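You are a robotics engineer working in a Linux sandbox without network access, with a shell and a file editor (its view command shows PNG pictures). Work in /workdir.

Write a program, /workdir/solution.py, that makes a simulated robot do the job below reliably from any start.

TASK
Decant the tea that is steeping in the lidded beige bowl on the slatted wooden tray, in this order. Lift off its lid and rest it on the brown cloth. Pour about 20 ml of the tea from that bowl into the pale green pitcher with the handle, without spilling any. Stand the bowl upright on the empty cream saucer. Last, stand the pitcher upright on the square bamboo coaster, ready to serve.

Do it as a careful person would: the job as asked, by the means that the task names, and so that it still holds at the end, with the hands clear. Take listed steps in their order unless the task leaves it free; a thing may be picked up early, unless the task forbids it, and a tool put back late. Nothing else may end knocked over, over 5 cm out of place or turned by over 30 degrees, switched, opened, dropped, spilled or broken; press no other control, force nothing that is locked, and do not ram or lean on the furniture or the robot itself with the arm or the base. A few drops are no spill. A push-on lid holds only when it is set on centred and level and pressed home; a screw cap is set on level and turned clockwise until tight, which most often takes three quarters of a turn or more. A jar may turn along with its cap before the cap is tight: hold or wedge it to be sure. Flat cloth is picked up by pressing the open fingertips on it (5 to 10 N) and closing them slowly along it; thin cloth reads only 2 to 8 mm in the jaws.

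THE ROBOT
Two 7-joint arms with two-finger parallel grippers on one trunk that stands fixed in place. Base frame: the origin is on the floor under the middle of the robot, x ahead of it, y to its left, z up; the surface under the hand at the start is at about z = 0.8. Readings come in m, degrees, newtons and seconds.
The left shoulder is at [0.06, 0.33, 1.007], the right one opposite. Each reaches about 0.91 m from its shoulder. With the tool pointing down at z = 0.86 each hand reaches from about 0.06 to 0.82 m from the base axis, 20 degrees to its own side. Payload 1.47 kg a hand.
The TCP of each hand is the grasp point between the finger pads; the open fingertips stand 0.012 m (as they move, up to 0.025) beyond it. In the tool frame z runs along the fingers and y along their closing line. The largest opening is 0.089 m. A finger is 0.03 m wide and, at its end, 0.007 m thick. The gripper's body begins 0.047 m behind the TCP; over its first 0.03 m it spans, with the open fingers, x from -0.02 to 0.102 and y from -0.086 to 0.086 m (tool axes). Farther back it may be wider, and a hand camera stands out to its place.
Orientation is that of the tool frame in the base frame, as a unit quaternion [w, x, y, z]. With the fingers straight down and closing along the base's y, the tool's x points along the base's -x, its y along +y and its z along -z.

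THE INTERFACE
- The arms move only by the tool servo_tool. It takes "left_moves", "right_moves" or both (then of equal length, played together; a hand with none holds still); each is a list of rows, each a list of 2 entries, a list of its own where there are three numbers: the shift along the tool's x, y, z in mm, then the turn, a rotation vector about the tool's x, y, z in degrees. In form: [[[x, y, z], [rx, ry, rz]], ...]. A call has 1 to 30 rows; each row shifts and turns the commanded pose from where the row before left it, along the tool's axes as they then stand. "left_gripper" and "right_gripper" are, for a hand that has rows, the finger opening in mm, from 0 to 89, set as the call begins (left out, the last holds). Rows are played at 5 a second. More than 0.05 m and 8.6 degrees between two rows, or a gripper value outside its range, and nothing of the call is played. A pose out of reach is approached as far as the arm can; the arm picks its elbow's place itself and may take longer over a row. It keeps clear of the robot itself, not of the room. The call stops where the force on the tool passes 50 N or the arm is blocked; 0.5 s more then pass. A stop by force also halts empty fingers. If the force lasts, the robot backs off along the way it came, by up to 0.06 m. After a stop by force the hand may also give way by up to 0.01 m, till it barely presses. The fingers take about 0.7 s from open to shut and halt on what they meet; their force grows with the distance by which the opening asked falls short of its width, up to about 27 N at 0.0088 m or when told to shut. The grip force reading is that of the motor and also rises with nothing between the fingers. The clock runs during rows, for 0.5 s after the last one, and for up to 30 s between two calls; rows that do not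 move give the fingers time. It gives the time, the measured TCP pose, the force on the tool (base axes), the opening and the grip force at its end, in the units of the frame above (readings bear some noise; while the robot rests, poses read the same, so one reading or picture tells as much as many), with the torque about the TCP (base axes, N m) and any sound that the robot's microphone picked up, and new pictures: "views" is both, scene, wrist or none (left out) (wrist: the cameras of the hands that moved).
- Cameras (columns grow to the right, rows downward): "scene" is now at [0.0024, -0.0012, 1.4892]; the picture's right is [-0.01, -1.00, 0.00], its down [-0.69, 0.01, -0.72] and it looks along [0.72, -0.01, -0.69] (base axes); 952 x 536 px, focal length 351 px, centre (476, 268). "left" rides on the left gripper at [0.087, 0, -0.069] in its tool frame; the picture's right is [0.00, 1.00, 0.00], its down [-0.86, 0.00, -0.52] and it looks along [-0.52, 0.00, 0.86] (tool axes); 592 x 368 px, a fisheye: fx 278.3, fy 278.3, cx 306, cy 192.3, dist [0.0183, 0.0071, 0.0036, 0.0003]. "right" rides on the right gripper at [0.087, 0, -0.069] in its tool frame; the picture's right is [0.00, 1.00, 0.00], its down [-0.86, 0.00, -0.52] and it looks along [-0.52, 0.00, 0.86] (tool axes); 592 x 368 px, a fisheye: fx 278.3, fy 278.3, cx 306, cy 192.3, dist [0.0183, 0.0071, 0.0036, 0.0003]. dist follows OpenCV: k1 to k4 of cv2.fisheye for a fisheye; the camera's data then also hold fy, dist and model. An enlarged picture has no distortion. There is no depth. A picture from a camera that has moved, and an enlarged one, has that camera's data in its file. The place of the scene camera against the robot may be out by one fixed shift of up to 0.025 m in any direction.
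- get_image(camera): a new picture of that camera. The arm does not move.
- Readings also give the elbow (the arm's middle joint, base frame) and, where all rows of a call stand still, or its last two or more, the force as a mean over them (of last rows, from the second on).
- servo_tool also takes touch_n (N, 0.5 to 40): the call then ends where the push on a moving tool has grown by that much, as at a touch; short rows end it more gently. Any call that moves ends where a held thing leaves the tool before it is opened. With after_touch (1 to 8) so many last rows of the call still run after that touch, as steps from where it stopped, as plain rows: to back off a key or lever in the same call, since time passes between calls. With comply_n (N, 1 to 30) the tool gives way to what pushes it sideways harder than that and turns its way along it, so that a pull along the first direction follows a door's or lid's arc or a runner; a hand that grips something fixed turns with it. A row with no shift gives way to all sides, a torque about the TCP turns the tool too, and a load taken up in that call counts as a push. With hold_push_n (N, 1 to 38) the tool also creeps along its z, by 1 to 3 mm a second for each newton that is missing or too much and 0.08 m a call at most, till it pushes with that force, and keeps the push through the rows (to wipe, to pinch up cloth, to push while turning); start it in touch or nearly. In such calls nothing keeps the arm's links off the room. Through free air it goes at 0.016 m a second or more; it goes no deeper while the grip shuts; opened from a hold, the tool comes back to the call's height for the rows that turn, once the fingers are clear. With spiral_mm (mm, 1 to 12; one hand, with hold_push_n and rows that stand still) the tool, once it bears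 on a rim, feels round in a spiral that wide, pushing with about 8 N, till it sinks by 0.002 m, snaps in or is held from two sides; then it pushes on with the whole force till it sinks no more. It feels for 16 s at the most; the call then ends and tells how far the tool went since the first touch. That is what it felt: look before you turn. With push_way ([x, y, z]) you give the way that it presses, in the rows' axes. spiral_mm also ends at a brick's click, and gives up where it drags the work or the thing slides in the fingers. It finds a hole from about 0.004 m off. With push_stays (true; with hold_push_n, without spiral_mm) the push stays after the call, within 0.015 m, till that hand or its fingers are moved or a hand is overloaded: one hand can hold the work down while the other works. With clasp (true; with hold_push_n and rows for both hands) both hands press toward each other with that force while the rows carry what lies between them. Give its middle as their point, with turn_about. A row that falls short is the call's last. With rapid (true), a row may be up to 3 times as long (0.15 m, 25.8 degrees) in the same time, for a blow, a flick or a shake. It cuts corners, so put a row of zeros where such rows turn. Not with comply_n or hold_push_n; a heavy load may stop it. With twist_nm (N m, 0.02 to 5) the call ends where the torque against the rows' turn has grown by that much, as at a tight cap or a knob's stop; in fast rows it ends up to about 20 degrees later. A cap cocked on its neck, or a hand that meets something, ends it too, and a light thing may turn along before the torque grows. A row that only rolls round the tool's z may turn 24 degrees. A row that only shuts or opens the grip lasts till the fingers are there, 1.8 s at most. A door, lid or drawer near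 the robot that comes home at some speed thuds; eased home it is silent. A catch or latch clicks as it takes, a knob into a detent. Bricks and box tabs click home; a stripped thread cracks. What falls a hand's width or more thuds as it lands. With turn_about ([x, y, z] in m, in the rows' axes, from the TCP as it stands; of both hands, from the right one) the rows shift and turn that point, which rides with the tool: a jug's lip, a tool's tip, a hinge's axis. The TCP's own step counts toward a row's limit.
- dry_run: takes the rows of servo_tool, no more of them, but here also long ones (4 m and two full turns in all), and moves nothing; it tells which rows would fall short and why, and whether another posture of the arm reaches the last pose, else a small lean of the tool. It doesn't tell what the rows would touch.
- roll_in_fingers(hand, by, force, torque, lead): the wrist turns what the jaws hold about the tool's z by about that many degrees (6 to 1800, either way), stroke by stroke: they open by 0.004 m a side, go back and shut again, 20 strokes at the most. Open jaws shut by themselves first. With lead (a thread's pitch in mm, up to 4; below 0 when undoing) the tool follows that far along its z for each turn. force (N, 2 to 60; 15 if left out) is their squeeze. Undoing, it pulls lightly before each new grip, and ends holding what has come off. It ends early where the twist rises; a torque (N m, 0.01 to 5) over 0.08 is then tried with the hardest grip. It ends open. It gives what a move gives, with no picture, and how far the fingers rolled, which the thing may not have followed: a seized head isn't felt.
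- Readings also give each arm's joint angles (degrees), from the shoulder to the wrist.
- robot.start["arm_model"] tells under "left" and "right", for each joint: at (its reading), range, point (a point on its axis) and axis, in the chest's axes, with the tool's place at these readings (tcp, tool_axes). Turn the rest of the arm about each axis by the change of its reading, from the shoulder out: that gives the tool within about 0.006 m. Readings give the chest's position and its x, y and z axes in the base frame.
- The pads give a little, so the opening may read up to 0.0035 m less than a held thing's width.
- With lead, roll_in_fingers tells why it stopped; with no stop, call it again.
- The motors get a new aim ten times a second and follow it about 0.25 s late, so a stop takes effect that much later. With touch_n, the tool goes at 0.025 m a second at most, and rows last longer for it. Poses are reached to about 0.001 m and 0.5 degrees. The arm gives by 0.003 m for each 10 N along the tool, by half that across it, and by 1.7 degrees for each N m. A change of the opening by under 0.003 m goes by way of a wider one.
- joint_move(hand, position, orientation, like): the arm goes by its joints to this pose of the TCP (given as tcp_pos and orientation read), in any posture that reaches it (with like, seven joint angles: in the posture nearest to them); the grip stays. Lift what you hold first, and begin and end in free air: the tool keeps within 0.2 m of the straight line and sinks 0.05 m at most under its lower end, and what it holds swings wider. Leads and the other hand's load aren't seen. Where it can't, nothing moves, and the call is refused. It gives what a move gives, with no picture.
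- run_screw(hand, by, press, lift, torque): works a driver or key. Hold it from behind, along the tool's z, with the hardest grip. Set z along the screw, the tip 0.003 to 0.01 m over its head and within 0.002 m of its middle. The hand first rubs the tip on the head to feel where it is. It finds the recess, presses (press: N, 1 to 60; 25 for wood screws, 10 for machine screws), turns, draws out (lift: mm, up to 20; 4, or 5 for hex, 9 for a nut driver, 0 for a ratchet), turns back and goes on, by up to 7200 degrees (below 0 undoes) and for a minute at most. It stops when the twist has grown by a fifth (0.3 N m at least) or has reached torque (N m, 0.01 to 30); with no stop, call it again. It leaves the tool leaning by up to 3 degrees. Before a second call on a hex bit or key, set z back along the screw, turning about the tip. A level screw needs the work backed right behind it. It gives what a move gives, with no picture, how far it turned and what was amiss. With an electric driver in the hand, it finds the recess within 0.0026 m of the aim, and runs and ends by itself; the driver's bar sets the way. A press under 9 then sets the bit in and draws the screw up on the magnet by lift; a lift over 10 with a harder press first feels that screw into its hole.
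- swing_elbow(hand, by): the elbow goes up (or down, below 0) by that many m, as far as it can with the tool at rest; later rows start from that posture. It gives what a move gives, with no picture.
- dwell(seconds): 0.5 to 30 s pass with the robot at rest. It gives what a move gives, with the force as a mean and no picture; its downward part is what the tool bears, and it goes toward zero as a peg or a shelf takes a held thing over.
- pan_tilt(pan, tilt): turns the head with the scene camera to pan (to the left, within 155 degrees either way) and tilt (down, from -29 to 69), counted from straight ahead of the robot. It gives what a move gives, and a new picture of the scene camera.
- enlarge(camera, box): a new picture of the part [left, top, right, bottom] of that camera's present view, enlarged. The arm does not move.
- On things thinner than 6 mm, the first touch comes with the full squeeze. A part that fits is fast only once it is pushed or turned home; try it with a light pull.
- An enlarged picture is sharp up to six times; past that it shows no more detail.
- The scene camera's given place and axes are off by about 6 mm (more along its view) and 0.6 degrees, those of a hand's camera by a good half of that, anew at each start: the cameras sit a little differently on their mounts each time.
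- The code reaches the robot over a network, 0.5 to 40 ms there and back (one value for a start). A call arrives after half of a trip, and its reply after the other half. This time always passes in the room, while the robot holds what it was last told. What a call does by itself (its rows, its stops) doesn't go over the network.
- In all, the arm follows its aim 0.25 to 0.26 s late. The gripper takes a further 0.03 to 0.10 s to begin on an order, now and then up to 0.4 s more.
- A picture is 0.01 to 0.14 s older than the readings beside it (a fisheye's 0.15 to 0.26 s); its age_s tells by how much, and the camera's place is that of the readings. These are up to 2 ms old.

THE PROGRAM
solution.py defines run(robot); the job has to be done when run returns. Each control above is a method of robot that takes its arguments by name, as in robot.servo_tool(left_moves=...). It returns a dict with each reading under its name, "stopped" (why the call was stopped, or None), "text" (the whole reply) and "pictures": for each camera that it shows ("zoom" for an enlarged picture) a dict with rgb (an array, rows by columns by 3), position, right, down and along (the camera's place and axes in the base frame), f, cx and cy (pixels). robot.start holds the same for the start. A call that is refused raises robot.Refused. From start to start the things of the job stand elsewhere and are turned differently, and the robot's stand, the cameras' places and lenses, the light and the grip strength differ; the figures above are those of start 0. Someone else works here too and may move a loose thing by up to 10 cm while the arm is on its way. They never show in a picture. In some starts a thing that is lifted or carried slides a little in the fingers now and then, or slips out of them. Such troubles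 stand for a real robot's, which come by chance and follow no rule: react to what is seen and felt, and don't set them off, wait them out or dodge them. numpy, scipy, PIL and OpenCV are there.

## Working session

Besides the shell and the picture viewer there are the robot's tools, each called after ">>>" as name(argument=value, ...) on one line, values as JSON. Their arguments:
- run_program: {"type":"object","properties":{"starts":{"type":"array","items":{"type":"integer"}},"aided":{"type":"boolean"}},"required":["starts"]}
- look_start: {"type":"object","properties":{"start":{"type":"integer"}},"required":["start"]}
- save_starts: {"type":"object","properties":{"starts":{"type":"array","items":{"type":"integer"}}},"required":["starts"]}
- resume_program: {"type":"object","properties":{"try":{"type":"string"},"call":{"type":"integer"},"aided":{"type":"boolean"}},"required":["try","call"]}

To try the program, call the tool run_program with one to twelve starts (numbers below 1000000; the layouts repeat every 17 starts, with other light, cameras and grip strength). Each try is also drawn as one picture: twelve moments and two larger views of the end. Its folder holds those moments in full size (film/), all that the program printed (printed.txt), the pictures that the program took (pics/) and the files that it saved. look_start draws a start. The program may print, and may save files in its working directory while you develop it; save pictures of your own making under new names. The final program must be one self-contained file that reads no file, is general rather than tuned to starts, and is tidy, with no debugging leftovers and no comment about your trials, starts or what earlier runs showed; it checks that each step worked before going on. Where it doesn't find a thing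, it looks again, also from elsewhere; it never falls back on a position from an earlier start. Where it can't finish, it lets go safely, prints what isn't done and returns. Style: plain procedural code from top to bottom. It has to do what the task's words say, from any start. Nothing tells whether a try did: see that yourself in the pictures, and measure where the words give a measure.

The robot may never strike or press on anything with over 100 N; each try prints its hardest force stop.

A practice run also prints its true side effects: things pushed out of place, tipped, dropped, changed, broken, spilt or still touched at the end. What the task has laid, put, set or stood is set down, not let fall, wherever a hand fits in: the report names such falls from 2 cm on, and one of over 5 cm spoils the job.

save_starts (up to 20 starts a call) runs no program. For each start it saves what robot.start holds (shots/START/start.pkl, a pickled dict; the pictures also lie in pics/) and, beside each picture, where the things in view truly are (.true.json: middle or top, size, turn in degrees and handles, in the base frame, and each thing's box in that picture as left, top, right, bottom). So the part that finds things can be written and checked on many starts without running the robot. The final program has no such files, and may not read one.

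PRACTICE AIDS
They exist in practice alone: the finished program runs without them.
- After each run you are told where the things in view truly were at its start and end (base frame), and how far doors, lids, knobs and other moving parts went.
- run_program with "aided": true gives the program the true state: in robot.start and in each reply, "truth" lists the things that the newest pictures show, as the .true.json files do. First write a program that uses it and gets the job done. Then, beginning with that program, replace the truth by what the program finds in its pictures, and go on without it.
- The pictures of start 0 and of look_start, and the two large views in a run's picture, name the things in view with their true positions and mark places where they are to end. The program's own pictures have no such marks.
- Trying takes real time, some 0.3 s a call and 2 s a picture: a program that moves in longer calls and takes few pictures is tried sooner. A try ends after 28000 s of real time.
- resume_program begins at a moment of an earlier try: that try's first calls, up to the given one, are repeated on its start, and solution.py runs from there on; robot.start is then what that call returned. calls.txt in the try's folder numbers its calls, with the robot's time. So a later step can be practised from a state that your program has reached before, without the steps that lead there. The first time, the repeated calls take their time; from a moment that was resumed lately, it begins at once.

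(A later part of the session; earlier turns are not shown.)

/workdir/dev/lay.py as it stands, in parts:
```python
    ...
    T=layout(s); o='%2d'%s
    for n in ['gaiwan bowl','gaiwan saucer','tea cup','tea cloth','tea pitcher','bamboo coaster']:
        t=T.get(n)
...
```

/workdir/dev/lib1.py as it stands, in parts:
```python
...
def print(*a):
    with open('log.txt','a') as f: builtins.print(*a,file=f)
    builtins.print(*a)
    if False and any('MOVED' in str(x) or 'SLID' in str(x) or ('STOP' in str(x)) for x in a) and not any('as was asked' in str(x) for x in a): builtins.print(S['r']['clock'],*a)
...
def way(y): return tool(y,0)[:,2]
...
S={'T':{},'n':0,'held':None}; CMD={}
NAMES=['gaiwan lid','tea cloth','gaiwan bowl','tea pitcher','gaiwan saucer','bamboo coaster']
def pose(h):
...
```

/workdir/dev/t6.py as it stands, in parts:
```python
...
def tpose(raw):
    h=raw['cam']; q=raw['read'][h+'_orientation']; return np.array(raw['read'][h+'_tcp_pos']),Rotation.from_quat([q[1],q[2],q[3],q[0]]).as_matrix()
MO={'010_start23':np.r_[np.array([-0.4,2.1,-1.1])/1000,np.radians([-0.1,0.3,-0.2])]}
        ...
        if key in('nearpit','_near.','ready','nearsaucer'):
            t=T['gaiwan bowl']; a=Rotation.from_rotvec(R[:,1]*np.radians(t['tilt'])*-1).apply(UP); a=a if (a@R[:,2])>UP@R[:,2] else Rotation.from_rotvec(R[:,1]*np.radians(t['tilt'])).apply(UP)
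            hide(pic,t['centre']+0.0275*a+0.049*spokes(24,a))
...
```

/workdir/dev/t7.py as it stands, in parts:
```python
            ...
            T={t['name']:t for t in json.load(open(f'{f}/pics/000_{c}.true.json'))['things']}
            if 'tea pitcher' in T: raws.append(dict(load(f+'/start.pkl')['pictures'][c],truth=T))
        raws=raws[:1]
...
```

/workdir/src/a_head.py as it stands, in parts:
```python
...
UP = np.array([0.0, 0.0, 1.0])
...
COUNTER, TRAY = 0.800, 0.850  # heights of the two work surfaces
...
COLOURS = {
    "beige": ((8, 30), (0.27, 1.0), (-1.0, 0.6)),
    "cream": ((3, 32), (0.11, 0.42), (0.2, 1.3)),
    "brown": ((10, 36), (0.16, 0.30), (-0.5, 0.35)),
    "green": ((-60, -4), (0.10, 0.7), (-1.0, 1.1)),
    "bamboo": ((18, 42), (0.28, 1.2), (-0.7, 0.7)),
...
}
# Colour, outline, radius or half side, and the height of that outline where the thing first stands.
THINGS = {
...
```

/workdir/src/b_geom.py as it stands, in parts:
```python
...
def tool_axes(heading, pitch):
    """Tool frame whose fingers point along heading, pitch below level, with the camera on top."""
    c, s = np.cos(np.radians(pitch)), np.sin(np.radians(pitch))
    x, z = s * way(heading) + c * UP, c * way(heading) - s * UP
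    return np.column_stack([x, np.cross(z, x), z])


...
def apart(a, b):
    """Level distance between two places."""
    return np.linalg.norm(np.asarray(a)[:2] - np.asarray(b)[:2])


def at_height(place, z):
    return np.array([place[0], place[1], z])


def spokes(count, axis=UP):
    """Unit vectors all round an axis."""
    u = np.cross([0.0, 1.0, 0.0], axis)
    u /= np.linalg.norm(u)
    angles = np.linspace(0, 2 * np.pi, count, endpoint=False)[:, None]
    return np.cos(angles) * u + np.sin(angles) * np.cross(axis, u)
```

View /workdir/dev/m.png

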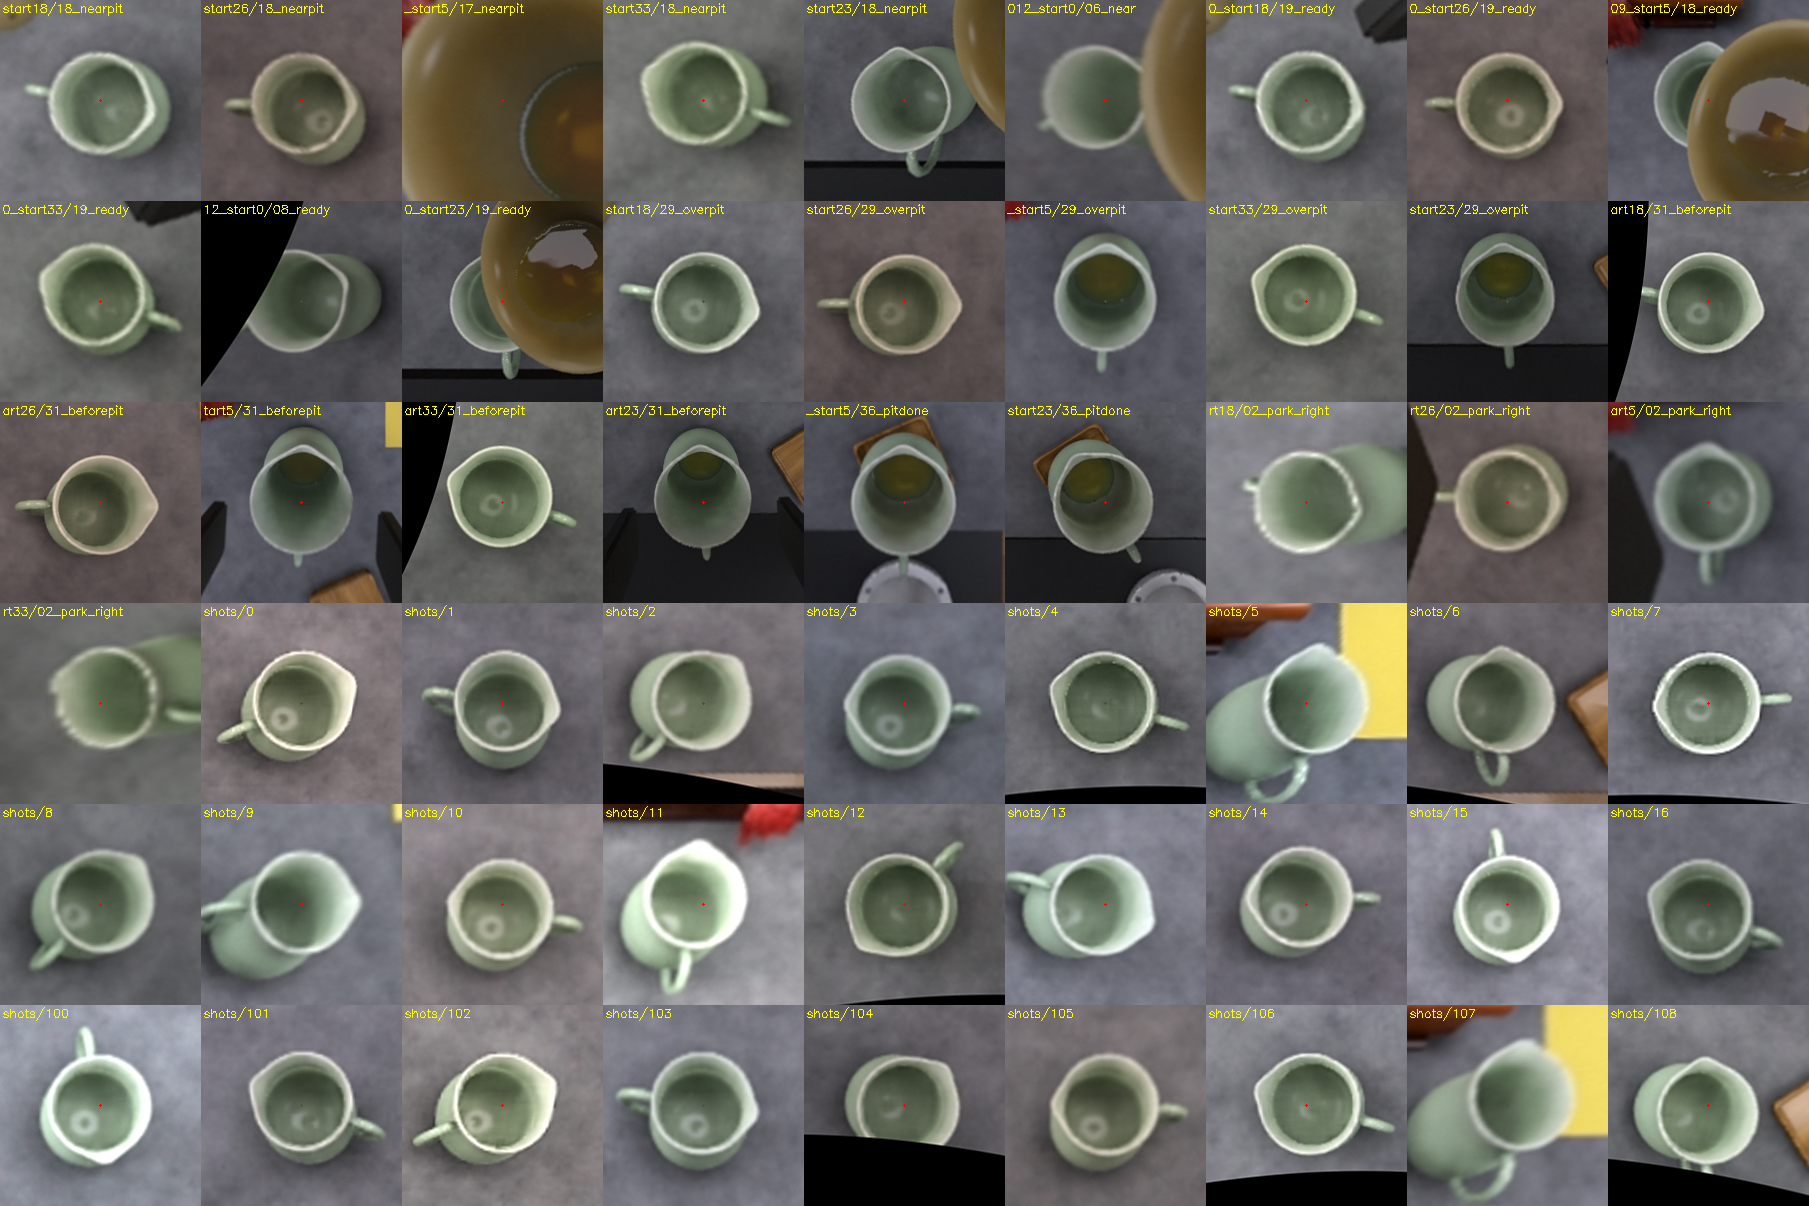

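```bash
cd /workdir && python3 - <<'E'
import re
s=open('src/a_head.py').read()
i=s.index('# Colour, outline')
s=s[:i]+'''# Colour, kind of outline, its radius or half side, its height over what the thing stands on, least score.
THINGS = {
    "bowl": ("beige", "disc", 0.0460, 0.0555, 0.72),
    "saucer": ("cream", "disc", 0.0515, 0.0130, 0.45),
    "lid": ("beige", "disc", 0.0370, 0.0025, 0.40),
    "cup": ("green", "ring", 0.0360, 0.0320, 0.50),
    "pitcher": ("green", "ring", 0.0360, 0.0730, 0.50),
    "coaster": ("bamboo", "square", 0.0425, 0.0070, 0.62),
    "cloth": ("brown", "square", 0.0820, 0.0040, 0.62),
}
# The inside of the bowl: volume of tea, and the depth under the rim and radius of its surface.
TEA_ML = (6, 11, 17, 21, 35, 48, 61)
TEA_DEPTH = (0.0470, 0.0430, 0.0395, 0.0375, 0.0322, 0.0280, 0.0240)
TEA_RADIUS = (0.0180, 0.0220, 0.0243, 0.0257, 0.0297, 0.0320, 0.0340)
'''
open('src/a_head.py','w').write(s)
E
cat > src/c_pics.py <<'E'


# ---------------------------------------------------------------- pictures

def prepare(raw, carrier):
    """A picture as the finders use it. carrier holds the axes of what the camera is mounted on."""
    tone = np.log(cv2.GaussianBlur(raw["rgb"].astype(np.float32), (0, 0), 0.8) + 4)
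    pic = {
        "tone": tone, "hidden": np.zeros(tone.shape[:2], np.uint8), "carrier": carrier,
        "position": np.array(raw["position"], float),
        "axes": np.column_stack([raw["right"], raw["down"], raw["along"]]),
        "focal": np.array([raw["f"], raw.get("fy", raw["f"])]),
        "middle": np.array([raw["cx"], raw["cy"]]) - 0.5,
        "dist": raw["dist"] if raw.get("model") == "fisheye" else None,
    }
    if pic["dist"] is not None:
        rows, columns = np.indices(tone.shape[:2])
        pic["hidden"][np.hypot(columns - raw["cx"], rows - raw["cy"]) > 1.05 * raw["f"]] = 1
    return pic


def remount(pic, error):
    """The picture with its camera shifted and turned by a mounting error, given in the carrier's axes."""
    return dict(pic, position=pic["position"] + pic["carrier"] @ error[:3],
                axes=Rotation.from_rotvec(pic["carrier"] @ error[3:]).as_matrix() @ pic["axes"])


def project(pic, points):
    d = (points - pic["position"]) @ pic["axes"]
    if pic["dist"] is None:
        scale = 1 / np.maximum(d[..., 2], 1e-3)
    else:
        off = np.hypot(d[..., 0], d[..., 1]) + 1e-9
        angle = np.arctan2(off, d[..., 2])
        scale = angle * np.polyval([*pic["dist"][::-1], 1], angle ** 2) / off
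    return pic["middle"] + pic["focal"] * d[..., :2] * scale[..., None]


def read_pixels(pic, pixels):
    """Log colours at a 2-D array of pixels, and which of them are in view."""
    pixels = np.clip(pixels, -9, 9999).astype(np.float32)
    tone = cv2.remap(pic["tone"], pixels, None, cv2.INTER_LINEAR, borderMode=cv2.BORDER_REPLICATE)
    hidden = cv2.remap(pic["hidden"], pixels, None, cv2.INTER_NEAREST, borderValue=1)
    return tone, hidden == 0


def hide(pic, points):
    """Mark what lies behind the hull of these points as not in view."""
    cv2.fillConvexPoly(pic["hidden"], cv2.convexHull(project(pic, points).astype(np.int32)), 1)


def plan_grid(middle, half, step):
    steps = np.arange(-round(half / step), round(half / step) + 1) * step
    x, y = np.meshgrid(steps, steps, indexing="ij")
    return middle + np.stack([x, y, 0 * x], -1)


def counter_grey(pic):
    """Log colour of the bare counter before the robot, the reference for all colours."""
    tone, seen = read_pixels(pic, project(pic, plan_grid(np.array([0.42, 0.0, COUNTER]), 0.2, 0.005)))
    red, green, blue = tone[seen].T
    return np.median(green) + np.array([np.median(red - green), 0, np.median(blue - green)], np.float32)


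def has_colour(tone, colour):
    red, blue = tone[..., 0] - tone[..., 1], tone[..., 2] - tone[..., 1]
    values = np.degrees(np.arctan2(red, -blue)), np.hypot(red, blue), tone[..., 1]
    return np.all([(low < v) & (v < high) for v, (low, high) in zip(values, COLOURS[colour])], axis=0)


# ---------------------------------------------------------------- finding things in a picture

def tray_outline(pic):
    """Corners of the largest red patch at the tray's height, or None."""
    grid = plan_grid(np.array([0.6, 0.0, TRAY]), 0.6, 0.005)
    tone, seen = read_pixels(pic, project(pic, grid))
    red = cv2.morphologyEx((has_colour(tone, "red") & seen).astype(np.uint8), cv2.MORPH_CLOSE, np.ones((5, 5)))
    count, labels, stats, _ = cv2.connectedComponentsWithStats(red)
    areas = stats[1:, cv2.CC_STAT_AREA] * 0.005 ** 2
    if count < 2 or areas.max() < 0.03:
        return None
    return cv2.convexHull(grid[labels == 1 + areas.argmax()][:, :2].astype(np.float32))[:, 0]


def within(outline, grid):
    step = grid[1, 0, 0] - grid[0, 0, 0]
    corners = np.round((outline - grid[0, 0, :2]) / step)[:, ::-1].astype(np.int32)
    return cv2.fillConvexPoly(np.zeros(grid.shape[:2], np.uint8), corners, 1) > 0


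def round_scores(pic, grid, name, least_seen):
    """For each grid point, how much of a circle about it looks like the thing's rim.

    A disc ends in an edge; a ring is paler than what lies on both sides of it.
    """
    colour, outline, radius = THINGS[name][:3]
    step = grid[1, 0, 0] - grid[0, 0, 0]
    tone, seen = read_pixels(pic, project(pic, grid))
    coloured, light = has_colour(tone, colour), tone[..., 0].copy()
    hits, views = np.zeros(seen.shape), np.zeros(seen.shape)
    for spoke in spokes(48):
        def at(image, beyond):
            return np.roll(image, np.round(-(radius + beyond) * spoke[:2] / step).astype(int), (0, 1))
        if outline == "ring":
            strength = np.minimum((at(light, 0) - at(light, 0.005)) / 0.2, (at(light, 0) - at(light, -0.006)) / 0.1)
        else:
            strength = np.abs(at(tone, -step) - at(tone, step)).sum(-1) / 0.5
        in_view = at(seen, 0.004) & at(seen, -0.008)
        hits += np.clip(strength, 0, 1) * (at(coloured, -0.008) & in_view)
        views += in_view
    return hits / np.maximum(views, 48 * least_seen)


def square_scores(pic, grid, name, least_seen):
    """For each grid point, how well a square about it has the thing's colour and its surroundings do not."""
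    colour, _, half = THINGS[name][:3]
    step = grid[1, 0, 0] - grid[0, 0, 0]
    tone, seen = read_pixels(pic, project(pic, grid))
    coloured, seen = (has_colour(tone, colour) & seen).astype(np.float32), seen.astype(np.float32)
    offsets = plan_grid(np.zeros(3), 1.42 * (half + 0.015), step)
    scores = []
    for turn in np.arange(0, 90, 7.5):
        extent = np.maximum(abs(offsets @ way(turn)), abs(offsets @ way(turn + 90)))
        inner, border = extent < half, (extent >= half) & (extent < half + 0.015)
        shares = [cv2.filter2D(coloured, -1, k) / np.maximum(cv2.filter2D(seen, -1, k), least_seen)
                  for k in (inner / inner.sum(), border / border.sum())]
        scores.append(shares[0] - shares[1])
    return np.max(scores, axis=0)


def rim_marks(pic, name, middle, axis, window):
    """Where each spoke crosses the thing's rim, within window of the given circle: (offsets, pixels, normals)."""
    offsets = THINGS[name][2] * spokes(96, axis)
    pixels = project(pic, middle + offsets)
    along = np.roll(pixels, -1, 0) - np.roll(pixels, 1, 0)
    normals = along[:, ::-1] * [1, -1] / np.linalg.norm(along, axis=1, keepdims=True)
    reach = window * pic["focal"][0] / np.linalg.norm(middle - pic["position"]) + 1
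    lines = pixels[:, None] + np.arange(-reach, reach, 0.25)[None, :, None] * normals[:, None]
    tone, seen = read_pixels(pic, lines)
    if THINGS[name][1] == "ring":
        strength = tone[:, 2:-2, 0]
    else:
        strength = np.linalg.norm(np.exp(tone[:, 4:] / 2) - np.exp(tone[:, :-4] / 2), axis=-1)
    keep = seen.all(1)
    return offsets[keep], lines[np.arange(len(lines)), strength.argmax(1) + 2][keep], normals[keep]


def misfit(pic, marks, middle, turn=(0, 0, 0)):
    """Pixels by which a circle, turned about its middle, misses its marks."""
    offsets, pixels, normals = marks
    return ((project(pic, middle + offsets @ Rotation.from_rotvec(turn).as_matrix().T) - pixels) * normals).sum(1)


def solve(residuals, start):
    return least_squares(residuals, start, loss="cauchy", f_scale=0.6, x_scale=0.001)


def fit_level_rim(pic, name, middle):
    """Middle of a level rim of known height, from a near guess."""
    for window in (0.004, 0.002):
        marks = rim_marks(pic, name, middle, UP, window)
        if len(marks[0]) >= 12:
            middle = middle + [*solve(lambda xy: misfit(pic, marks, middle + [*xy, 0]), np.zeros(2)).x, 0]
    return middle


def fit_free_rim(pic, name, middle, axis):
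    """Middle and axis of a rim in any pose, from a near guess, and the share of its marks that fit."""
    for window in (0.008, 0.006, 0.004, 0.002, 0.001):
        marks = rim_marks(pic, name, middle, axis, window)
        if len(marks[0]) < 30:
            return middle, axis, 0.0
        across = 20 * spokes(4, axis)[:2]
        fit = solve(lambda x: misfit(pic, marks, middle + x[:3], x[3:] @ across), np.zeros(5))
        middle, axis = middle + fit.x[:3], Rotation.from_rotvec(fit.x[3:] @ across).apply(axis)
    return middle, axis, np.mean(abs(fit.fun) < 0.003 * pic["focal"][0])


def find(pic, name, near, reach, tray, shun=()):
    """Middle of the thing's outline, at near's height and within reach of near, or None."""
    _, outline, size, height, least_score = THINGS[name]
    wide = reach > 0.2
    grid = plan_grid(near, reach + 1.5 * size, 0.004 if wide else 0.0015)
    scores = (square_scores if outline == "square" else round_scores)(pic, grid, name, 0.9 if wide else 0.33)
    scores *= np.linalg.norm(grid - near, axis=-1) <= reach
    scores *= within(tray, grid) == (near[2] - height > (COUNTER + TRAY) / 2)
    for place in shun:
        scores *= np.linalg.norm((grid - place)[..., :2], axis=-1) > size
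    best = grid[np.unravel_index(scores.argmax(), scores.shape)]
    if scores.max() < least_score:
        return None
    return best if outline == "square" else fit_level_rim(pic, name, best)


def handle_heading(pic, rim):
    """Direction in which the pitcher's handle stands out, seen from straight above, or None."""
    headings = np.arange(0, 360, 2.0)
    points = rim - 0.015 * UP + np.array([[r * way(h) for r in np.arange(0.050, 0.066, 0.001)] for h in headings])
    tone, seen = read_pixels(pic, project(pic, points))
    green = (has_colour(tone, "green") & seen).mean(1)
    green = np.mean([np.roll(green, k) for k in range(-3, 4)], axis=0)
    return headings[green.argmax()] if green.max() > 0.15 else None


def tea_volume(pic, rim, axis):
    """Tea in the level bowl: the volume whose surface ends where the wall turns dark."""
    volumes = np.arange(TEA_ML[0], TEA_ML[-1], 0.25)
    middles = rim - np.interp(volumes, TEA_ML, TEA_DEPTH)[:, None, None] * axis
    radii = np.interp(volumes, TEA_ML, TEA_RADIUS)[:, None, None]
    inside, outside = (read_pixels(pic, project(pic, middles + (radii + side) * spokes(120)))[0][..., 1]
                       for side in (-0.0004, 0.0004))
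    return volumes[np.clip(outside - inside, -0.1, 0.2).mean(1).argmax()]
E
cat > dev/pt.py <<'E'
import sys,glob,json,pickle,time
import numpy as np
SRC=''.join(open('/workdir/src/%s.py'%n).read() for n in ['a_head','b_geom','c_pics'])
exec(SRC.replace("    if scores.max() < least_score:","    DBG.update(s=scores.max(),scores=scores,grid=grid,best=best)\n    if scores.max() < least_score:")); DBG={}
np.set_printoptions(precision=1,suppress=True,linewidth=200)
TN={'bowl':'gaiwan bowl','saucer':'gaiwan saucer','pitcher':'tea pitcher','coaster':'bamboo coaster','cloth':'tea cloth','lid':'gaiwan lid'}
BASE={'bowl':TRAY,'saucer':TRAY,'cup':TRAY}
def zof(n): return BASE.get(n,COUNTER)+THINGS[n][3]
def true(T,n):
    t=T[TN[n]]; c=np.array(t['centre'])
    if n=='pitcher': c=c-0.0135*way(t['yaw'])
    return c
def load(p): return pickle.load(open(p,'rb'))
def second(r=0.03):
    s=DBG['scores']*(np.linalg.norm((DBG['grid']-DBG['best'])[...,:2],axis=-1)>r); DBG['p2']=DBG['grid'][np.unravel_index(s.argmax(),s.shape)]; return s.max()
def tpose(raw,h=None):
    h=h or raw['cam']; rd=raw.get('read',raw); q=rd[h+'_orientation']; return np.array(rd[h+'_tcp_pos']),Rotation.from_quat([q[1],q[2],q[3],q[0]]).as_matrix()
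E
cat > dev/t4.py <<'E'
exec(open('/workdir/dev/pt.py').read())
items=[]
for d in sorted(glob.glob('shots/*'),key=lambda s:int(s[6:])):
    T={}
    for c in ['scene','left','right']:
        for t in json.load(open(f'{d}/pics/000_{c}.true.json'))['things']: T[t['name']]=t
    items.append((d,load(d+'/start.pkl')['pictures']['scene'],T))
for f in glob.glob('runs/*/01_scene.pkl'): r=load(f); items.append((f[5:16],r,r['truth']))
for d,raw,T in items:
    t0=time.time(); pic=prepare(raw,np.eye(3)); pic['tone']-=counter_grey(pic); tray=tray_outline(pic); o=''
    if tray is None: print(d,'no tray'); continue
    for n in sys.argv[1:]:
        p=find(pic,n,np.array([0.5,0,zof(n)]),0.7,tray); p=DBG['best'] if p is None else p
        o+=' | %s %4.0f %4.0f %.2f/%.2f'%(n[:4],*(p-true(T,n))[:2]*1000,DBG['s'],second(0.08))+(' (%.2f %.2f)'%tuple(DBG['p2'][:2]) if second(0.08)>0.55 else '')
    print('%-11s'%d,o)
E
python3 dev/t4.py pitcher coaster saucer
```

```text
shots/0      | pitc    6   10 0.88/0.12 | coas    5   16 0.93/0.41 | sauc    3   14 0.67/0.29
shots/1      | pitc   -7    3 0.87/0.14 | coas   -3    6 0.80/0.33 | sauc  -16    9 0.72/0.29
shots/2      | pitc  -16    5 0.89/0.12 | coas  -22   10 0.93/0.38 | sauc  -32   11 0.69/0.27
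shots/3      | pitc   -2   14 0.72/0.11 | coas   -1   23 0.95/0.38 | sauc  -13   21 0.67/0.29
shots/4      | pitc    6   -3 0.76/0.17 | coas   -2    6 0.92/0.66 (0.94 0.25) | sauc  -12    4 0.67/0.22
shots/5      | pitc    1   15 0.80/0.15 | coas    7   17 0.93/0.57 (0.95 0.33) | sauc  -14   13 0.62/0.27
shots/6      | pitc   -2   23 0.79/0.11 | coas   -4   26 0.94/0.54 | sauc  -26   23 0.73/0.26
shots/7      | pitc   -3    9 0.68/0.15 | coas   -5    7 0.93/0.54 | sauc   -5    7 0.67/0.27
shots/8      | pitc   -7   -3 0.83/0.14 | coas  -14    4 0.97/0.66 (0.18 -0.41) | sauc  -24    1 0.65/0.33
shots/9      | pitc    4    8 0.72/0.18 | coas    3   18 0.90/0.71 (0.20 -0.32) | sauc   10   10 0.65/0.32
shots/10     | pitc  -14    5 0.74/0.12 | coas  -16   10 0.94/0.67 (0.94 0.26) | sauc  -22    8 0.67/0.21
shots/11     | pitc  -24  -11 0.76/0.12 | coas  -22   -6 0.94/0.35 | sauc  -38   -9 0.67/0.27
shots/12     | pitc  -17   -5 0.81/0.20 | coas  -25   12 0.92/0.53 | sauc  -38    6 0.62/0.17
shots/13     | pitc   12    5 0.75/0.13 | coas    9   11 0.93/0.51 | sauc   14    4 0.67/0.23
shots/14     | pitc    1    0 0.97/0.13 | coas    3    7 0.95/0.42 | sauc  -17    4 0.69/0.29
shots/15     | pitc  -12   -8 0.64/0.14 | coas   -8   -4 0.92/0.41 | sauc  -15    0 0.67/0.25
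shots/16     | pitc    1  -23 0.86/0.19 | coas   -2  -20 0.98/0.70 (0.97 0.24) | sauc  -10  -23 0.65/0.21
shots/100    | pitc    8  -13 0.81/0.17 | coas    8  -12 0.93/0.44 | sauc    4  -11 0.65/0.33
shots/101    | pitc   -9   14 0.90/0.15 | coas  -10   20 0.95/0.59 (0.97 0.28) | sauc  -22   21 0.62/0.20
shots/102    | pitc    2  -13 0.88/0.24 | coas   -3   -4 0.92/0.31 | sauc  -12   -9 0.65/0.24
shots/103    | pitc  -22  -13 0.72/0.16 | coas  -23  -10 0.83/0.48 | sauc  -31  -13 0.69/0.28
shots/104    | pitc    0   -9 0.79/0.14 | coas   -2   -6 0.93/0.40 | sauc   -4   -3 0.67/0.37
shots/105    | pitc  -26   -0 0.69/0.12 | coas  -29    7 0.97/0.44 | sauc  -39    5 0.67/0.29
shots/106    | pitc   -6   11 0.85/0.12 | coas  -10   18 0.93/0.31 | sauc  -16   21 0.67/0.22
shots/107    | pitc  -17   15 0.80/0.12 | coas  -17   17 0.94/0.58 (0.94 0.34) | sauc  -24   16 0.67/0.27
shots/108    | pitc   -6    9 0.70/0.18 | coas   -8   10 0.91/0.54 | sauc   -4    8 0.73/0.29
shots/109    | pitc    5    1 0.77/0.12 | coas   -1    3 0.93/0.66 (0.97 0.26) | sauc  -17    1 0.65/0.23
shots/110    | pitc  -12   -4 0.81/0.21 | coas  -18    4 0.97/0.65 (0.18 -0.30) | sauc  -24   -0 0.67/0.26
shots/111    | pitc   -9  -10 0.76/0.16 | coas  463  278 0.45/0.41 | sauc  -19  -11 0.65/0.29
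shots/112    | pitc  -22   -0 0.92/0.14 | coas  -24    6 0.93/0.43 | sauc  -34    8 0.70/0.24
shots/113    | pitc   -6  -16 0.82/0.12 | coas   -6  -14 0.95/0.43 | sauc   -9  -18 0.69/0.22
shots/114    | pitc   -8    1 0.84/0.15 | coas  -13   12 0.91/0.63 (-0.03 -0.46) | sauc  -18    8 0.67/0.22
shots/115    | pitc    2   -3 0.83/0.15 | coas    1    3 0.94/0.65 (0.96 0.37) | sauc   -6    0 0.69/0.33
shots/116    | pitc   -4   20 0.68/0.12 | coas   -5   19 0.92/0.33 | sauc   -3   20 0.58/0.36
shots/117    | pitc  -30    8 0.72/0.18 | coas  -28   12 0.95/0.34 | sauc  -44   15 0.67/0.21
shots/118    | pitc  -11   -6 0.80/0.13 | coas  -14   -4 0.96/0.55 | sauc  -12   -5 0.69/0.29
shots/119    | pitc  -21   -5 0.66/0.14 | coas  -23    0 0.93/0.43 | sauc  -31   -1 0.65/0.18
010_start18  | pitc  -12    5 0.91/0.17 | coas   -7   10 0.73/0.54 | sauc  -18   14 0.71/0.26
010_start26  | pitc    6   -7 0.77/0.15 | coas    7   -2 0.90/0.76 (0.20 -0.31) | sauc    2   -5 0.67/0.27
009_start5/  | pitc   -1   14 0.67/0.17 | coas    3   17 0.92/0.54 | sauc  -16   13 0.65/0.29
010_start33  | pitc  -18    2 0.75/0.15 | coas  -22    8 0.94/0.56 (0.95 0.31) | sauc  -35    9 0.67/0.31
010_start23  | pitc  -13   12 0.68/0.16 | coas  -16   18 0.93/0.54 | sauc  -46    7 0.67/0.26
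```

```bash
cd /workdir && python3 - <<'E'
s=open('src/c_pics.py').read()
i=s.index('def square_scores'); j=s.index('def rim_marks')
s=s[:i]+'''def square_scores(pic, grid, name, least_seen):
    """For each grid point, how well a square about it has the thing's colour, with bare counter around it."""
    colour, _, half = THINGS[name][:3]
    step = grid[1, 0, 0] - grid[0, 0, 0]
    tone, seen = read_pixels(pic, project(pic, grid))
    coloured, bare, seen = np.float32([has_colour(tone, colour) & seen, has_colour(tone, "grey") & seen, seen])
    offsets = plan_grid(np.zeros(3), 1.42 * (half + 0.015), step)

    def share(image, area):
        weights = area / area.sum()
        return cv2.filter2D(image, -1, weights) / np.maximum(cv2.filter2D(seen, -1, weights), least_seen)

    scores = []
    for turn in np.arange(0, 90, 7.5):
        extent = np.maximum(abs(offsets @ way(turn)), abs(offsets @ way(turn + 90)))
        scores.append(share(coloured, extent < half) * share(bare, (extent >= half) & (extent < half + 0.015)))
    return np.max(scores, axis=0)


'''+s[j:]
open('src/c_pics.py','w').write(s)
s=open('src/a_head.py').read()
s=s.replace('''    "beige": ((8''','''    "grey": ((-181, 181), (-1.0, 0.16), (-0.8, 0.7)),
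    "beige": ((8''')
open('src/a_head.py','w').write(s)
E
python3 dev/t4.py coaster cloth | cut -c1-100
```

```text
shots/0      | coas    5   16 0.86/0.37 | clot    5    6 0.88/0.38
shots/1      | coas   -3    6 0.65/0.30 | clot  -11    2 0.89/0.38
shots/2      | coas  -22   10 0.89/0.33 | clot  -23    2 0.90/0.38
shots/3      | coas   -1   23 0.86/0.38 | clot  -11    2 0.89/0.38
shots/4      | coas   -2    6 0.88/0.45 | clot   -3   -8 0.90/0.38
shots/5      | coas    7   17 0.90/0.35 | clot   -7   -2 0.90/0.38
shots/6      | coas   -4   26 0.91/0.51 | clot  -15   10 0.88/0.37
shots/7      | coas   -5    7 0.86/0.41 | clot   -3    6 0.90/0.39
shots/8      | coas  -14    4 0.85/0.33 | clot  -13   -8 0.89/0.39
shots/9      | coas    3   14 0.85/0.42 | clot   11   12 0.87/0.42
shots/10     | coas  -16   10 0.90/0.35 | clot  -15    0 0.90/0.38
shots/11     | coas  -22   -6 0.90/0.36 | clot  -31  -22 0.90/0.37
shots/12     | coas  -25   12 0.87/0.47 | clot  -27   -8 0.89/0.38
shots/13     | coas    9   11 0.89/0.52 | clot   21    4 0.88/0.40
shots/14     | coas    3    7 0.92/0.31 | clot   -7  -12 0.89/0.37
shots/15     | coas   -8   -4 0.88/0.37 | clot  -15  -10 0.90/0.39
shots/16     | coas   -2  -20 0.91/0.33 | clot   -3  -30 0.90/0.38
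shots/100    | coas    8  -12 0.89/0.36 | clot    9  -18 0.89/0.40
shots/101    | coas  -10   20 0.91/0.45 | clot  -15   14 0.89/0.38
shots/102    | coas    1   -4 0.87/0.30 | clot   -3  -22 0.91/0.38
shots/103    | coas  -23  -10 0.64/0.35 | clot  -23  -14 0.88/0.39
shots/104    | coas   -2   -6 0.89/0.35 | clot   -7  -10 0.90/0.39
shots/105    | coas  -29   11 0.80/0.43 | clot  -31  -10 0.89/0.38
shots/106    | coas  -10   18 0.88/0.30 | clot  -11    8 0.90/0.39
shots/107    | coas  -17   17 0.89/0.43 | clot  -19   10 0.89/0.39
shots/108    | coas   -8   10 0.86/0.52 | clot   -3   10 0.88/0.40
shots/109    | coas   -1    3 0.89/0.46 | clot   -3  -10 0.73/0.36
shots/110    | coas  -18    4 0.85/0.39 | clot  -13   -8 0.88/0.39
shots/111    | coas -233  290 0.33/0.29 | clot  -17  -20 0.69/0.37
shots/112    | coas  -24    6 0.89/0.29 | clot  -31   -4 0.89/0.38
shots/113    | coas   -6  -14 0.88/0.40 | clot   -7  -22 0.89/0.38
shots/114    | coas   -9   12 0.86/0.41 | clot  -15   -4 0.89/0.39
shots/115    | coas    1    3 0.89/0.51 | clot   -3   -8 0.90/0.39
shots/116    | coas   -5   19 0.87/0.34 | clot   -3   20 0.88/0.39
shots/117    | coas  -28   12 0.90/0.40 | clot  -35    6 0.88/0.38
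shots/118    | coas  -14   -4 0.88/0.40 | clot  -15  -10 0.81/0.37
shots/119    | coas  -23    0 0.87/0.35 | clot  -27  -14 0.90/0.38
010_start18  | coas   -3   10 0.64/0.32 | clot  -19    2 0.89/0.38
010_start26  | coas    7   -2 0.83/0.42 | clot    3  -12 0.89/0.38
009_start5/  | coas    3   17 0.89/0.40 | clot   -7   -2 0.89/0.38
010_start33  | coas  -22    8 0.90/0.35 | clot  -27   -2 0.89/0.39
010_start23  | coas  -16   18 0.91/0.52 | clot  -23   -6 0.89/0.36
```

```bash
cd /workdir && sed -i 's/0.0425, 0.0070, 0.62/0.0425, 0.0070, 0.56/; s/0.0820, 0.0040, 0.62/0.0820, 0.0040, 0.56/' src/a_head.py && cat > dev/t6.py <<'E'
exec(open('/workdir/dev/pt.py').read())
MO={'010_start23':np.r_[np.array([-0.4,2.1,-1.1])/1000,np.radians([-0.1,0.3,-0.2])]}
CA=np.column_stack([[0,1,0],[-0.856,0,-0.517],[-0.517,0,0.856]])
MO={k:np.r_[CA@v[:3],CA@v[3:]] for k,v in MO.items()}; MO['012_start0']=np.load('dev/cal0.npy')[:6]
for run in ['010_start23','009_start5','012_start0']:
    d='runs/'+run; sc=load((glob.glob(d+'/01_scene.pkl')+glob.glob(d+'/01_s.pkl'))[0]); pic=prepare(sc,np.eye(3)); pic['tone']-=counter_grey(pic); tray=tray_outline(pic)
    for key,name,z in [('nearpit','pitcher',0),('_near.','pitcher',0),('ready','pitcher',0),('overpit.','pitcher',0),('beforepit','pitcher',0),('pitdone','pitcher',0.004),('nearsaucer','saucer',0),('overbowl','saucer',0),('overbowl','bowl',0),('beforebowl','bowl',0),('overbowl','cup',0),('bowldone','bowl',0.004),('nearcoaster','coaster',0),('overcoaster','coaster',0),('pitheld','coaster',0),('overcloth','cloth',0),('liddone','lid',0.004)]:
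      for f in glob.glob(d+'/*'+key+'*pkl'):
        raw=load(f)
        if raw['cam']=='scene': continue
        p,R=tpose(raw); pic=remount(prepare(raw,R),MO.get(run,np.zeros(6))*(raw['cam']=='right')); T=raw['truth']
        g=glob.glob(d+'/*park_%s.pkl'%raw['cam']); pic['tone']-=counter_grey(prepare(load(g[0]),R)) if g else counter_grey(prepare(load('runs/012_start0/08_ready.pkl'),R))*0+np.median(pic['tone'][50:300,40:120],axis=(0,1))
        w=raw['read'][raw['cam']+'_width']/2
        for s in (-1,1):
            hide(pic,p+np.array([[x,s*(w+y),z_] for x in(-.017,.017) for y,z_ in ((0,.022),(.012,.022),(0,-.047),(.04,-.047))])@R.T)
        if key in('nearpit','_near.','ready','nearsaucer'):
            t=T['gaiwan bowl']; a=Rotation.from_rotvec(R[:,1]*np.radians(t['tilt'])*-1).apply(UP); a=a if (a@R[:,2])>UP@R[:,2] else Rotation.from_rotvec(R[:,1]*np.radians(t['tilt'])).apply(UP)
            m,ax,q=fit_free_rim(dict(pic,hidden=pic['hidden']*0),'bowl',p+R@[0.034,0,0.002],R@tool_axes(0,24).T@UP)
            print('     held',(m-(t['centre']+0.0275*a))*1000,'tilt %.1f true %d side %.1f'%(np.degrees(np.arccos(ax[2])),t['tilt'],np.degrees(ax@R[:,1])),round(q,2))
            hide(pic,m+0.049*spokes(24,ax))
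        if 'coaster' in key or key=='pitheld':
            hide(pic,np.vstack([p-R[:,2]*0.014+0.042*spokes(24),p+R[:,2]*0.03+0.043*spokes(24)]))
        if key=='overcloth': hide(pic,p-UP*0.04+0.042*spokes(24))
        tr=at_height(true(T,'bowl')+[-0.039,0.065,0] if name=='cup' else true(T,name),zof(name)+z)
        t0=time.time(); q=find(pic,name,tr+[0.02,0.02,0],0.13 if name!='cup' else 0.06,tray)
        print(run,f.split('/')[-1][:-4],name,None if q is None else (q-tr)[:2]*1000,'%.2f/%.2f'%(DBG['s'],second(0.02)),'%.2fs'%(time.time()-t0))
print('top views')
for f in glob.glob('runs/010_start[123][863]/*pit.pkl')+glob.glob('runs/010_start[123][863]/*ready.pkl'):
    raw=load(f); p,R=tpose(raw); pic=prepare(raw,R); pic['tone']-=counter_grey(prepare(load(f[:17]+'02_park_right.pkl'),R)); T=raw['truth']; tr=at_height(true(T,'pitcher'),0.873)
    q=find(pic,'pitcher',tr+[0.02,0.02,0],0.13,tray*0)
    if q is not None: print(f,(q-tr)[:2]*1000,round(DBG['s'],2),handle_heading(pic,q),T['tea pitcher']['yaw']%360,'off %.0f'%(apart(pic['position'],q)*1000))
print('tea')
for f,V in [('012_start0/*bowlheldz',35),('012_start0/*nearz',35),('015_start0/*pouredz',21),('012_start0/*pouredz',17),('013_start0/*pouredz',13),('014_start0/*pouredz',11),('009_start5/*pouredz','?'),('010_start23/*bowlheldz','35'),('010_start23/*pouredz','?'),('012_start0/*bowlheld',35),('015_start0/*poured',21),('012_start0/*poured',17),('014_start0/*poured',11),('009_start5/*bowlheld','35')]:
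    raw=load(glob.glob('runs/'+f+'.pkl')[0]); p,R=tpose(raw); pic=remount(prepare(raw,R),MO.get(f.split('/')[0],MO['012_start0']*('start0' in f)))
    m,ax,q=fit_free_rim(pic,'bowl',p+R@[0.034,0,0.002],R@tool_axes(0,24).T@UP)
    print(f,V,tea_volume(pic,m,ax),R.T@(m-p)*1000,'tilt %.1f side %.1f'%(np.degrees(ax@np.cross(R[:,1],UP)),np.degrees(ax@R[:,1])),raw['truth']['gaiwan bowl']['tilt'],round(q,2))
E
python3 dev/t6.py
```

```text
     held [-1.1  1.1 -1.8] tilt 27.2 true 27 side -0.4 0.79
010_start23 18_nearpit pitcher [0.1 0.3] 0.97/0.38 0.09s
     held [-1.2  0.8 -2.6] tilt 31.6 true 31 side -0.0 0.85
010_start23 19_ready pitcher [0.1 0.2] 1.00/0.30 0.08s
010_start23 29_overpit pitcher [0.9 1. ] 0.79/0.12 0.06s
010_start23 31_beforepit pitcher [-0.   0.2] 0.84/0.15 0.11s
010_start23 36_pitdone pitcher [-0.   1.5] 0.81/0.11 0.07s
     held [-12.  -14.5  11.7] tilt 12.9 true 26 side -10.7 0.38
010_start23 24_nearsaucer saucer [-1.6 -0.7] 1.00/0.42 0.23s
010_start23 13_overbowl saucer [-1.9  0.6] 1.00/0.22 0.17s
010_start23 13_overbowl bowl [0.3 1.3] 1.00/0.49 0.16s
010_start23 14_beforebowl bowl [-5.5 -2.5] 0.85/0.51 0.20s
010_start23 13_overbowl cup [-0.5  1.2] 0.54/0.08 0.05s
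010_start23 27_bowldone bowl [0.2 0.5] 0.99/0.49 0.21s
010_start23 34_nearcoaster coaster [0.5 2. ] 0.90/0.62 0.46s
010_start23 35_overcoaster coaster [-1.   0.5] 0.91/0.58 0.42s
010_start23 33_pitheld coaster [2. 5.] 0.78/0.52 0.33s
010_start23 10_overcloth cloth [0.5 3.5] 0.88/0.73 0.83s
010_start23 12_liddone lid [1.7 4.9] 0.49/0.28 0.17s
     held [-0.2  0.4  3.6] tilt 1.0 true 1 side -0.4 0.81
009_start5 17_nearpit pitcher None 0.00/0.00 0.07s
     held [0.5 2.  2.1] tilt 33.0 true 33 side 0.0 0.77
009_start5 18_ready pitcher [1.1 3.4] 0.95/0.19 0.07s
009_start5 29_overpit pitcher [1.6 0.4] 0.76/0.12 0.08s
009_start5 31_beforepit pitcher [-0.5 -0.3] 0.81/0.20 0.34s
009_start5 36_pitdone pitcher [2.7 1. ] 0.76/0.13 0.12s
     held [-0.2 -0.2  2.7] tilt 0.4 true 0 side 0.2 0.8
009_start5 25_nearsaucer saucer None 0.33/0.32 0.22s
009_start5 12_overbowl saucer [1.6 2.7] 0.78/0.30 0.24s
009_start5 12_overbowl bowl [0.5 1.4] 0.95/0.47 0.17s
009_start5 13_beforebowl bowl [-4.6 -1.1] 0.85/0.61 0.25s
009_start5 12_overbowl cup [-0.2  3.2] 0.54/0.08 0.06s
009_start5 28_bowldone bowl [1.9 6.7] 0.95/0.63 0.28s
009_start5 34_overcoaster coaster [3.5 0.5] 0.89/0.57 0.36s
009_start5 33_pitheld coaster None 0.00/0.00 0.45s
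009_start5 09_overcloth cloth [-1.  5.] 0.88/0.71 0.84s
009_start5 11_liddone lid [0.1 1.6] 0.53/0.33 0.20s
     held [-0.5  2.8  0.3] tilt 1.6 true 0 side -0.8 0.82
012_start0 06_near pitcher None 0.22/0.13 0.08s
     held [-0.3  2.7 -1. ] tilt 31.9 true 32 side -0.3 0.95
012_start0 08_ready pitcher None 0.47/0.20 0.07s
     held [-0.   2.7 -0.6] tilt 30.4 true 30 side -0.4 0.86
012_start0 12_nearsaucer saucer None 0.36/0.36 0.15s
012_start0 02_beforebowl bowl [0.1 1.8] 0.86/0.53 0.15s
012_start0 16_bowldone bowl [0.7 2.1] 0.94/0.43 0.15s
top views
runs/010_start18/18_nearpit.pkl [-1.9 -0.2] 0.98 76.0 78.0 off 174
runs/010_start18/32_atpit.pkl [-0.6  0.4] 0.96 None 78.0 off 39
runs/010_start18/31_beforepit.pkl [-0.9  0.3] 0.98 80.0 78.0 off 39
runs/010_start18/29_overpit.pkl [-0.7 -0.2] 0.97 78.0 78.0 off 43
runs/010_start26/18_nearpit.pkl [-2.2 -0.8] 0.99 88.0 88.0 off 145
runs/010_start26/32_atpit.pkl [-2.3 -0.9] 0.94 90.0 88.0 off 62
runs/010_start26/31_beforepit.pkl [-1.9 -1.2] 0.97 90.0 88.0 off 62
runs/010_start26/29_overpit.pkl [-2.2 -1. ] 0.98 88.0 88.0 off 68
runs/010_start33/18_nearpit.pkl [5.6 4.9] 0.94 252.0 251.0 off 178
runs/010_start33/32_atpit.pkl [3.7 0.9] 0.96 252.0 251.0 off 29
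runs/010_start33/31_beforepit.pkl [4.5 0.5] 0.96 250.0 251.0 off 29
runs/010_start33/29_overpit.pkl [5. 1.] 0.97 250.0 251.0 off 28
runs/010_start23/18_nearpit.pkl [-1.2  2.3] 0.95 182.0 184.0 off 140
runs/010_start23/31_beforepit.pkl [4.  1.5] 0.61 182.0 184.0 off 81
runs/010_start23/29_overpit.pkl [4.  2.2] 0.79 182.0 184.0 off 87
runs/010_start18/19_ready.pkl [-1.5 -0.7] 0.98 80.0 78.0 off 107
runs/010_start26/19_ready.pkl [-2.1  0.4] 1.0 88.0 88.0 off 58
runs/010_start33/19_ready.pkl [5.  4.6] 0.96 250.0 251.0 off 121
tea
012_start0/*bowlheldz 35 34.25 [31.  -1.4  3.8] tilt 0.0 side -0.3 0 0.84
012_start0/*nearz 35 36.25 [31.2 -0.9  4.5] tilt -0.2 side -0.5 0 0.93Traceback (most recent call last):
  File "/workdir/dev/t6.py", line 36, in <module>
    print(f,V,tea_volume(pic,m,ax),R.T@(m-p)*1000,'tilt %.1f side %.1f'%(np.degrees(ax@np.cross(R[:,1],UP)),np.degrees(ax@R[:,1])),raw['truth']['gaiwan bowl']['tilt'],round(q,2))
                                                                                                                                   ~~~~~~~~~~~~^^^^^^^^^^^^^^^
KeyError: 'gaiwan bowl'
```

```bash
cd /workdir && sed -i 's/0.004 if wide else 0.0015)/0.004 if wide else 0.002)/' src/c_pics.py && sed -i "s/raw\['truth'\]\['gaiwan bowl'\]\['tilt'\]/raw['truth'].get('gaiwan bowl',{}).get('tilt')/" dev/t6.py && python3 dev/t6.py | grep -v "^runs" | grep -E "bowl|tea|poured|coaster|lid|nearz"
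```

```text
010_start23 13_overbowl saucer [-1.9  0.6] 1.00/0.24 0.14s
010_start23 13_overbowl bowl [0.3 1.3] 1.00/0.53 0.10s
010_start23 14_beforebowl bowl [0.3 1. ] 0.95/0.55 0.12s
010_start23 13_overbowl cup [-0.5  1.3] 0.54/0.08 0.03s
010_start23 27_bowldone bowl [0.2 0.5] 0.99/0.60 0.11s
010_start23 34_nearcoaster coaster [0. 2.] 0.90/0.63 0.20s
010_start23 35_overcoaster coaster [0. 2.] 0.90/0.56 0.19s
010_start23 33_pitheld coaster [2. 6.] 0.78/0.51 0.22s
010_start23 12_liddone lid [1.8 4.9] 0.57/0.31 0.18s
009_start5 12_overbowl saucer [1.7 2.4] 0.78/0.33 0.13s
009_start5 12_overbowl bowl [0.4 1.5] 0.99/0.51 0.11s
009_start5 13_beforebowl bowl [-4.5 -1.2] 0.94/0.65 0.14s
009_start5 12_overbowl cup [-0.2  3.2] 0.54/0.10 0.06s
009_start5 28_bowldone bowl [0.5 7. ] 0.95/0.71 0.17s
009_start5 34_overcoaster coaster [4. 0.] 0.88/0.56 0.25s
009_start5 33_pitheld coaster None 0.00/0.00 0.25s
009_start5 11_liddone lid [0.1 1.5] 0.59/0.33 0.13s
012_start0 02_beforebowl bowl [0.1 1.8] 0.92/0.61 0.12s
012_start0 16_bowldone bowl [0.6 2.2] 0.95/0.53 0.11s
tea
012_start0/*bowlheldz 35 34.25 [31.  -1.4  3.8] tilt 0.0 side -0.3 0 0.84
012_start0/*nearz 35 36.25 [31.2 -0.9  4.5] tilt -0.2 side -0.5 0 0.93
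015_start0/*pouredz 21 22.0 [31.4 -1.1  4.3] tilt -0.7 side -0.4 None 0.9
012_start0/*pouredz 17 17.25 [31.5 -1.3  4.5] tilt -0.4 side -0.4 0 0.92
013_start0/*pouredz 13 40.0 [31.1 -1.   4.3] tilt -0.4 side -0.4 None 0.93
014_start0/*pouredz 11 11.0 [31.2 -1.5  4.1] tilt -0.7 side -0.5 None 0.89
009_start5/*pouredz ? 20.0 [30.3 -0.3  7.4] tilt -0.2 side -0.4 1 0.89
010_start23/*bowlheldz 35 39.75 [26.2  6.7  2.1] tilt 15.1 side 16.8 2 0.39
010_start23/*pouredz ? 32.5 [33.2  6.1 -0. ] tilt 12.2 side 10.9 3 0.48
012_start0/*bowlheld 35 33.75 [31.3 -1.4  3.7] tilt -0.1 side -0.3 0 0.83
015_start0/*poured 21 21.75 [31.6 -1.2  4.1] tilt -0.8 side -0.5 None 0.82
012_start0/*poured 17 9.25 [31.6 -1.3  4.3] tilt -0.3 side -0.5 0 0.84
014_start0/*poured 11 10.75 [31.7 -1.5  4.6] tilt -1.7 side -0.5 None 0.78
009_start5/*bowlheld 35 34.25 [30.4 -0.2  7.3] tilt -2.9 side -0.2 3 0.75
```

```bash
cd /workdir && python3 - <<'E'
import pickle,glob,cv2,numpy as np
out=[]
for f in ['012_start0/*bowlheldz','012_start0/*nearz','015_start0/*pouredz','012_start0/*pouredz','013_start0/*pouredz','014_start0/*pouredz','009_start5/*pouredz','010_start23/*bowlheldz','010_start23/*pouredz','009_start5/*beforebowl']:
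    im=pickle.load(open(glob.glob('runs/'+f+'.pkl')[0],'rb'))['rgb']; print(im.shape)
    if f[-1]!='z': im=im[60:328,166:446]
    im=cv2.resize(im,(400,383),interpolation=cv2.INTER_AREA); cv2.putText(im,f,(2,12),0,.45,(255,255,0)); out.append(im)
cv2.imwrite('dev/m.png',np.vstack([np.hstack(out[:5]),np.hstack(out[5:])])[:,:,::-1])
E
```

```text
(592, 592, 3)
(592, 592, 3)
(592, 592, 3)
(592, 592, 3)
(592, 592, 3)
(592, 592, 3)
(592, 592, 3)
(592, 592, 3)
(592, 592, 3)
(368, 592, 3)
```

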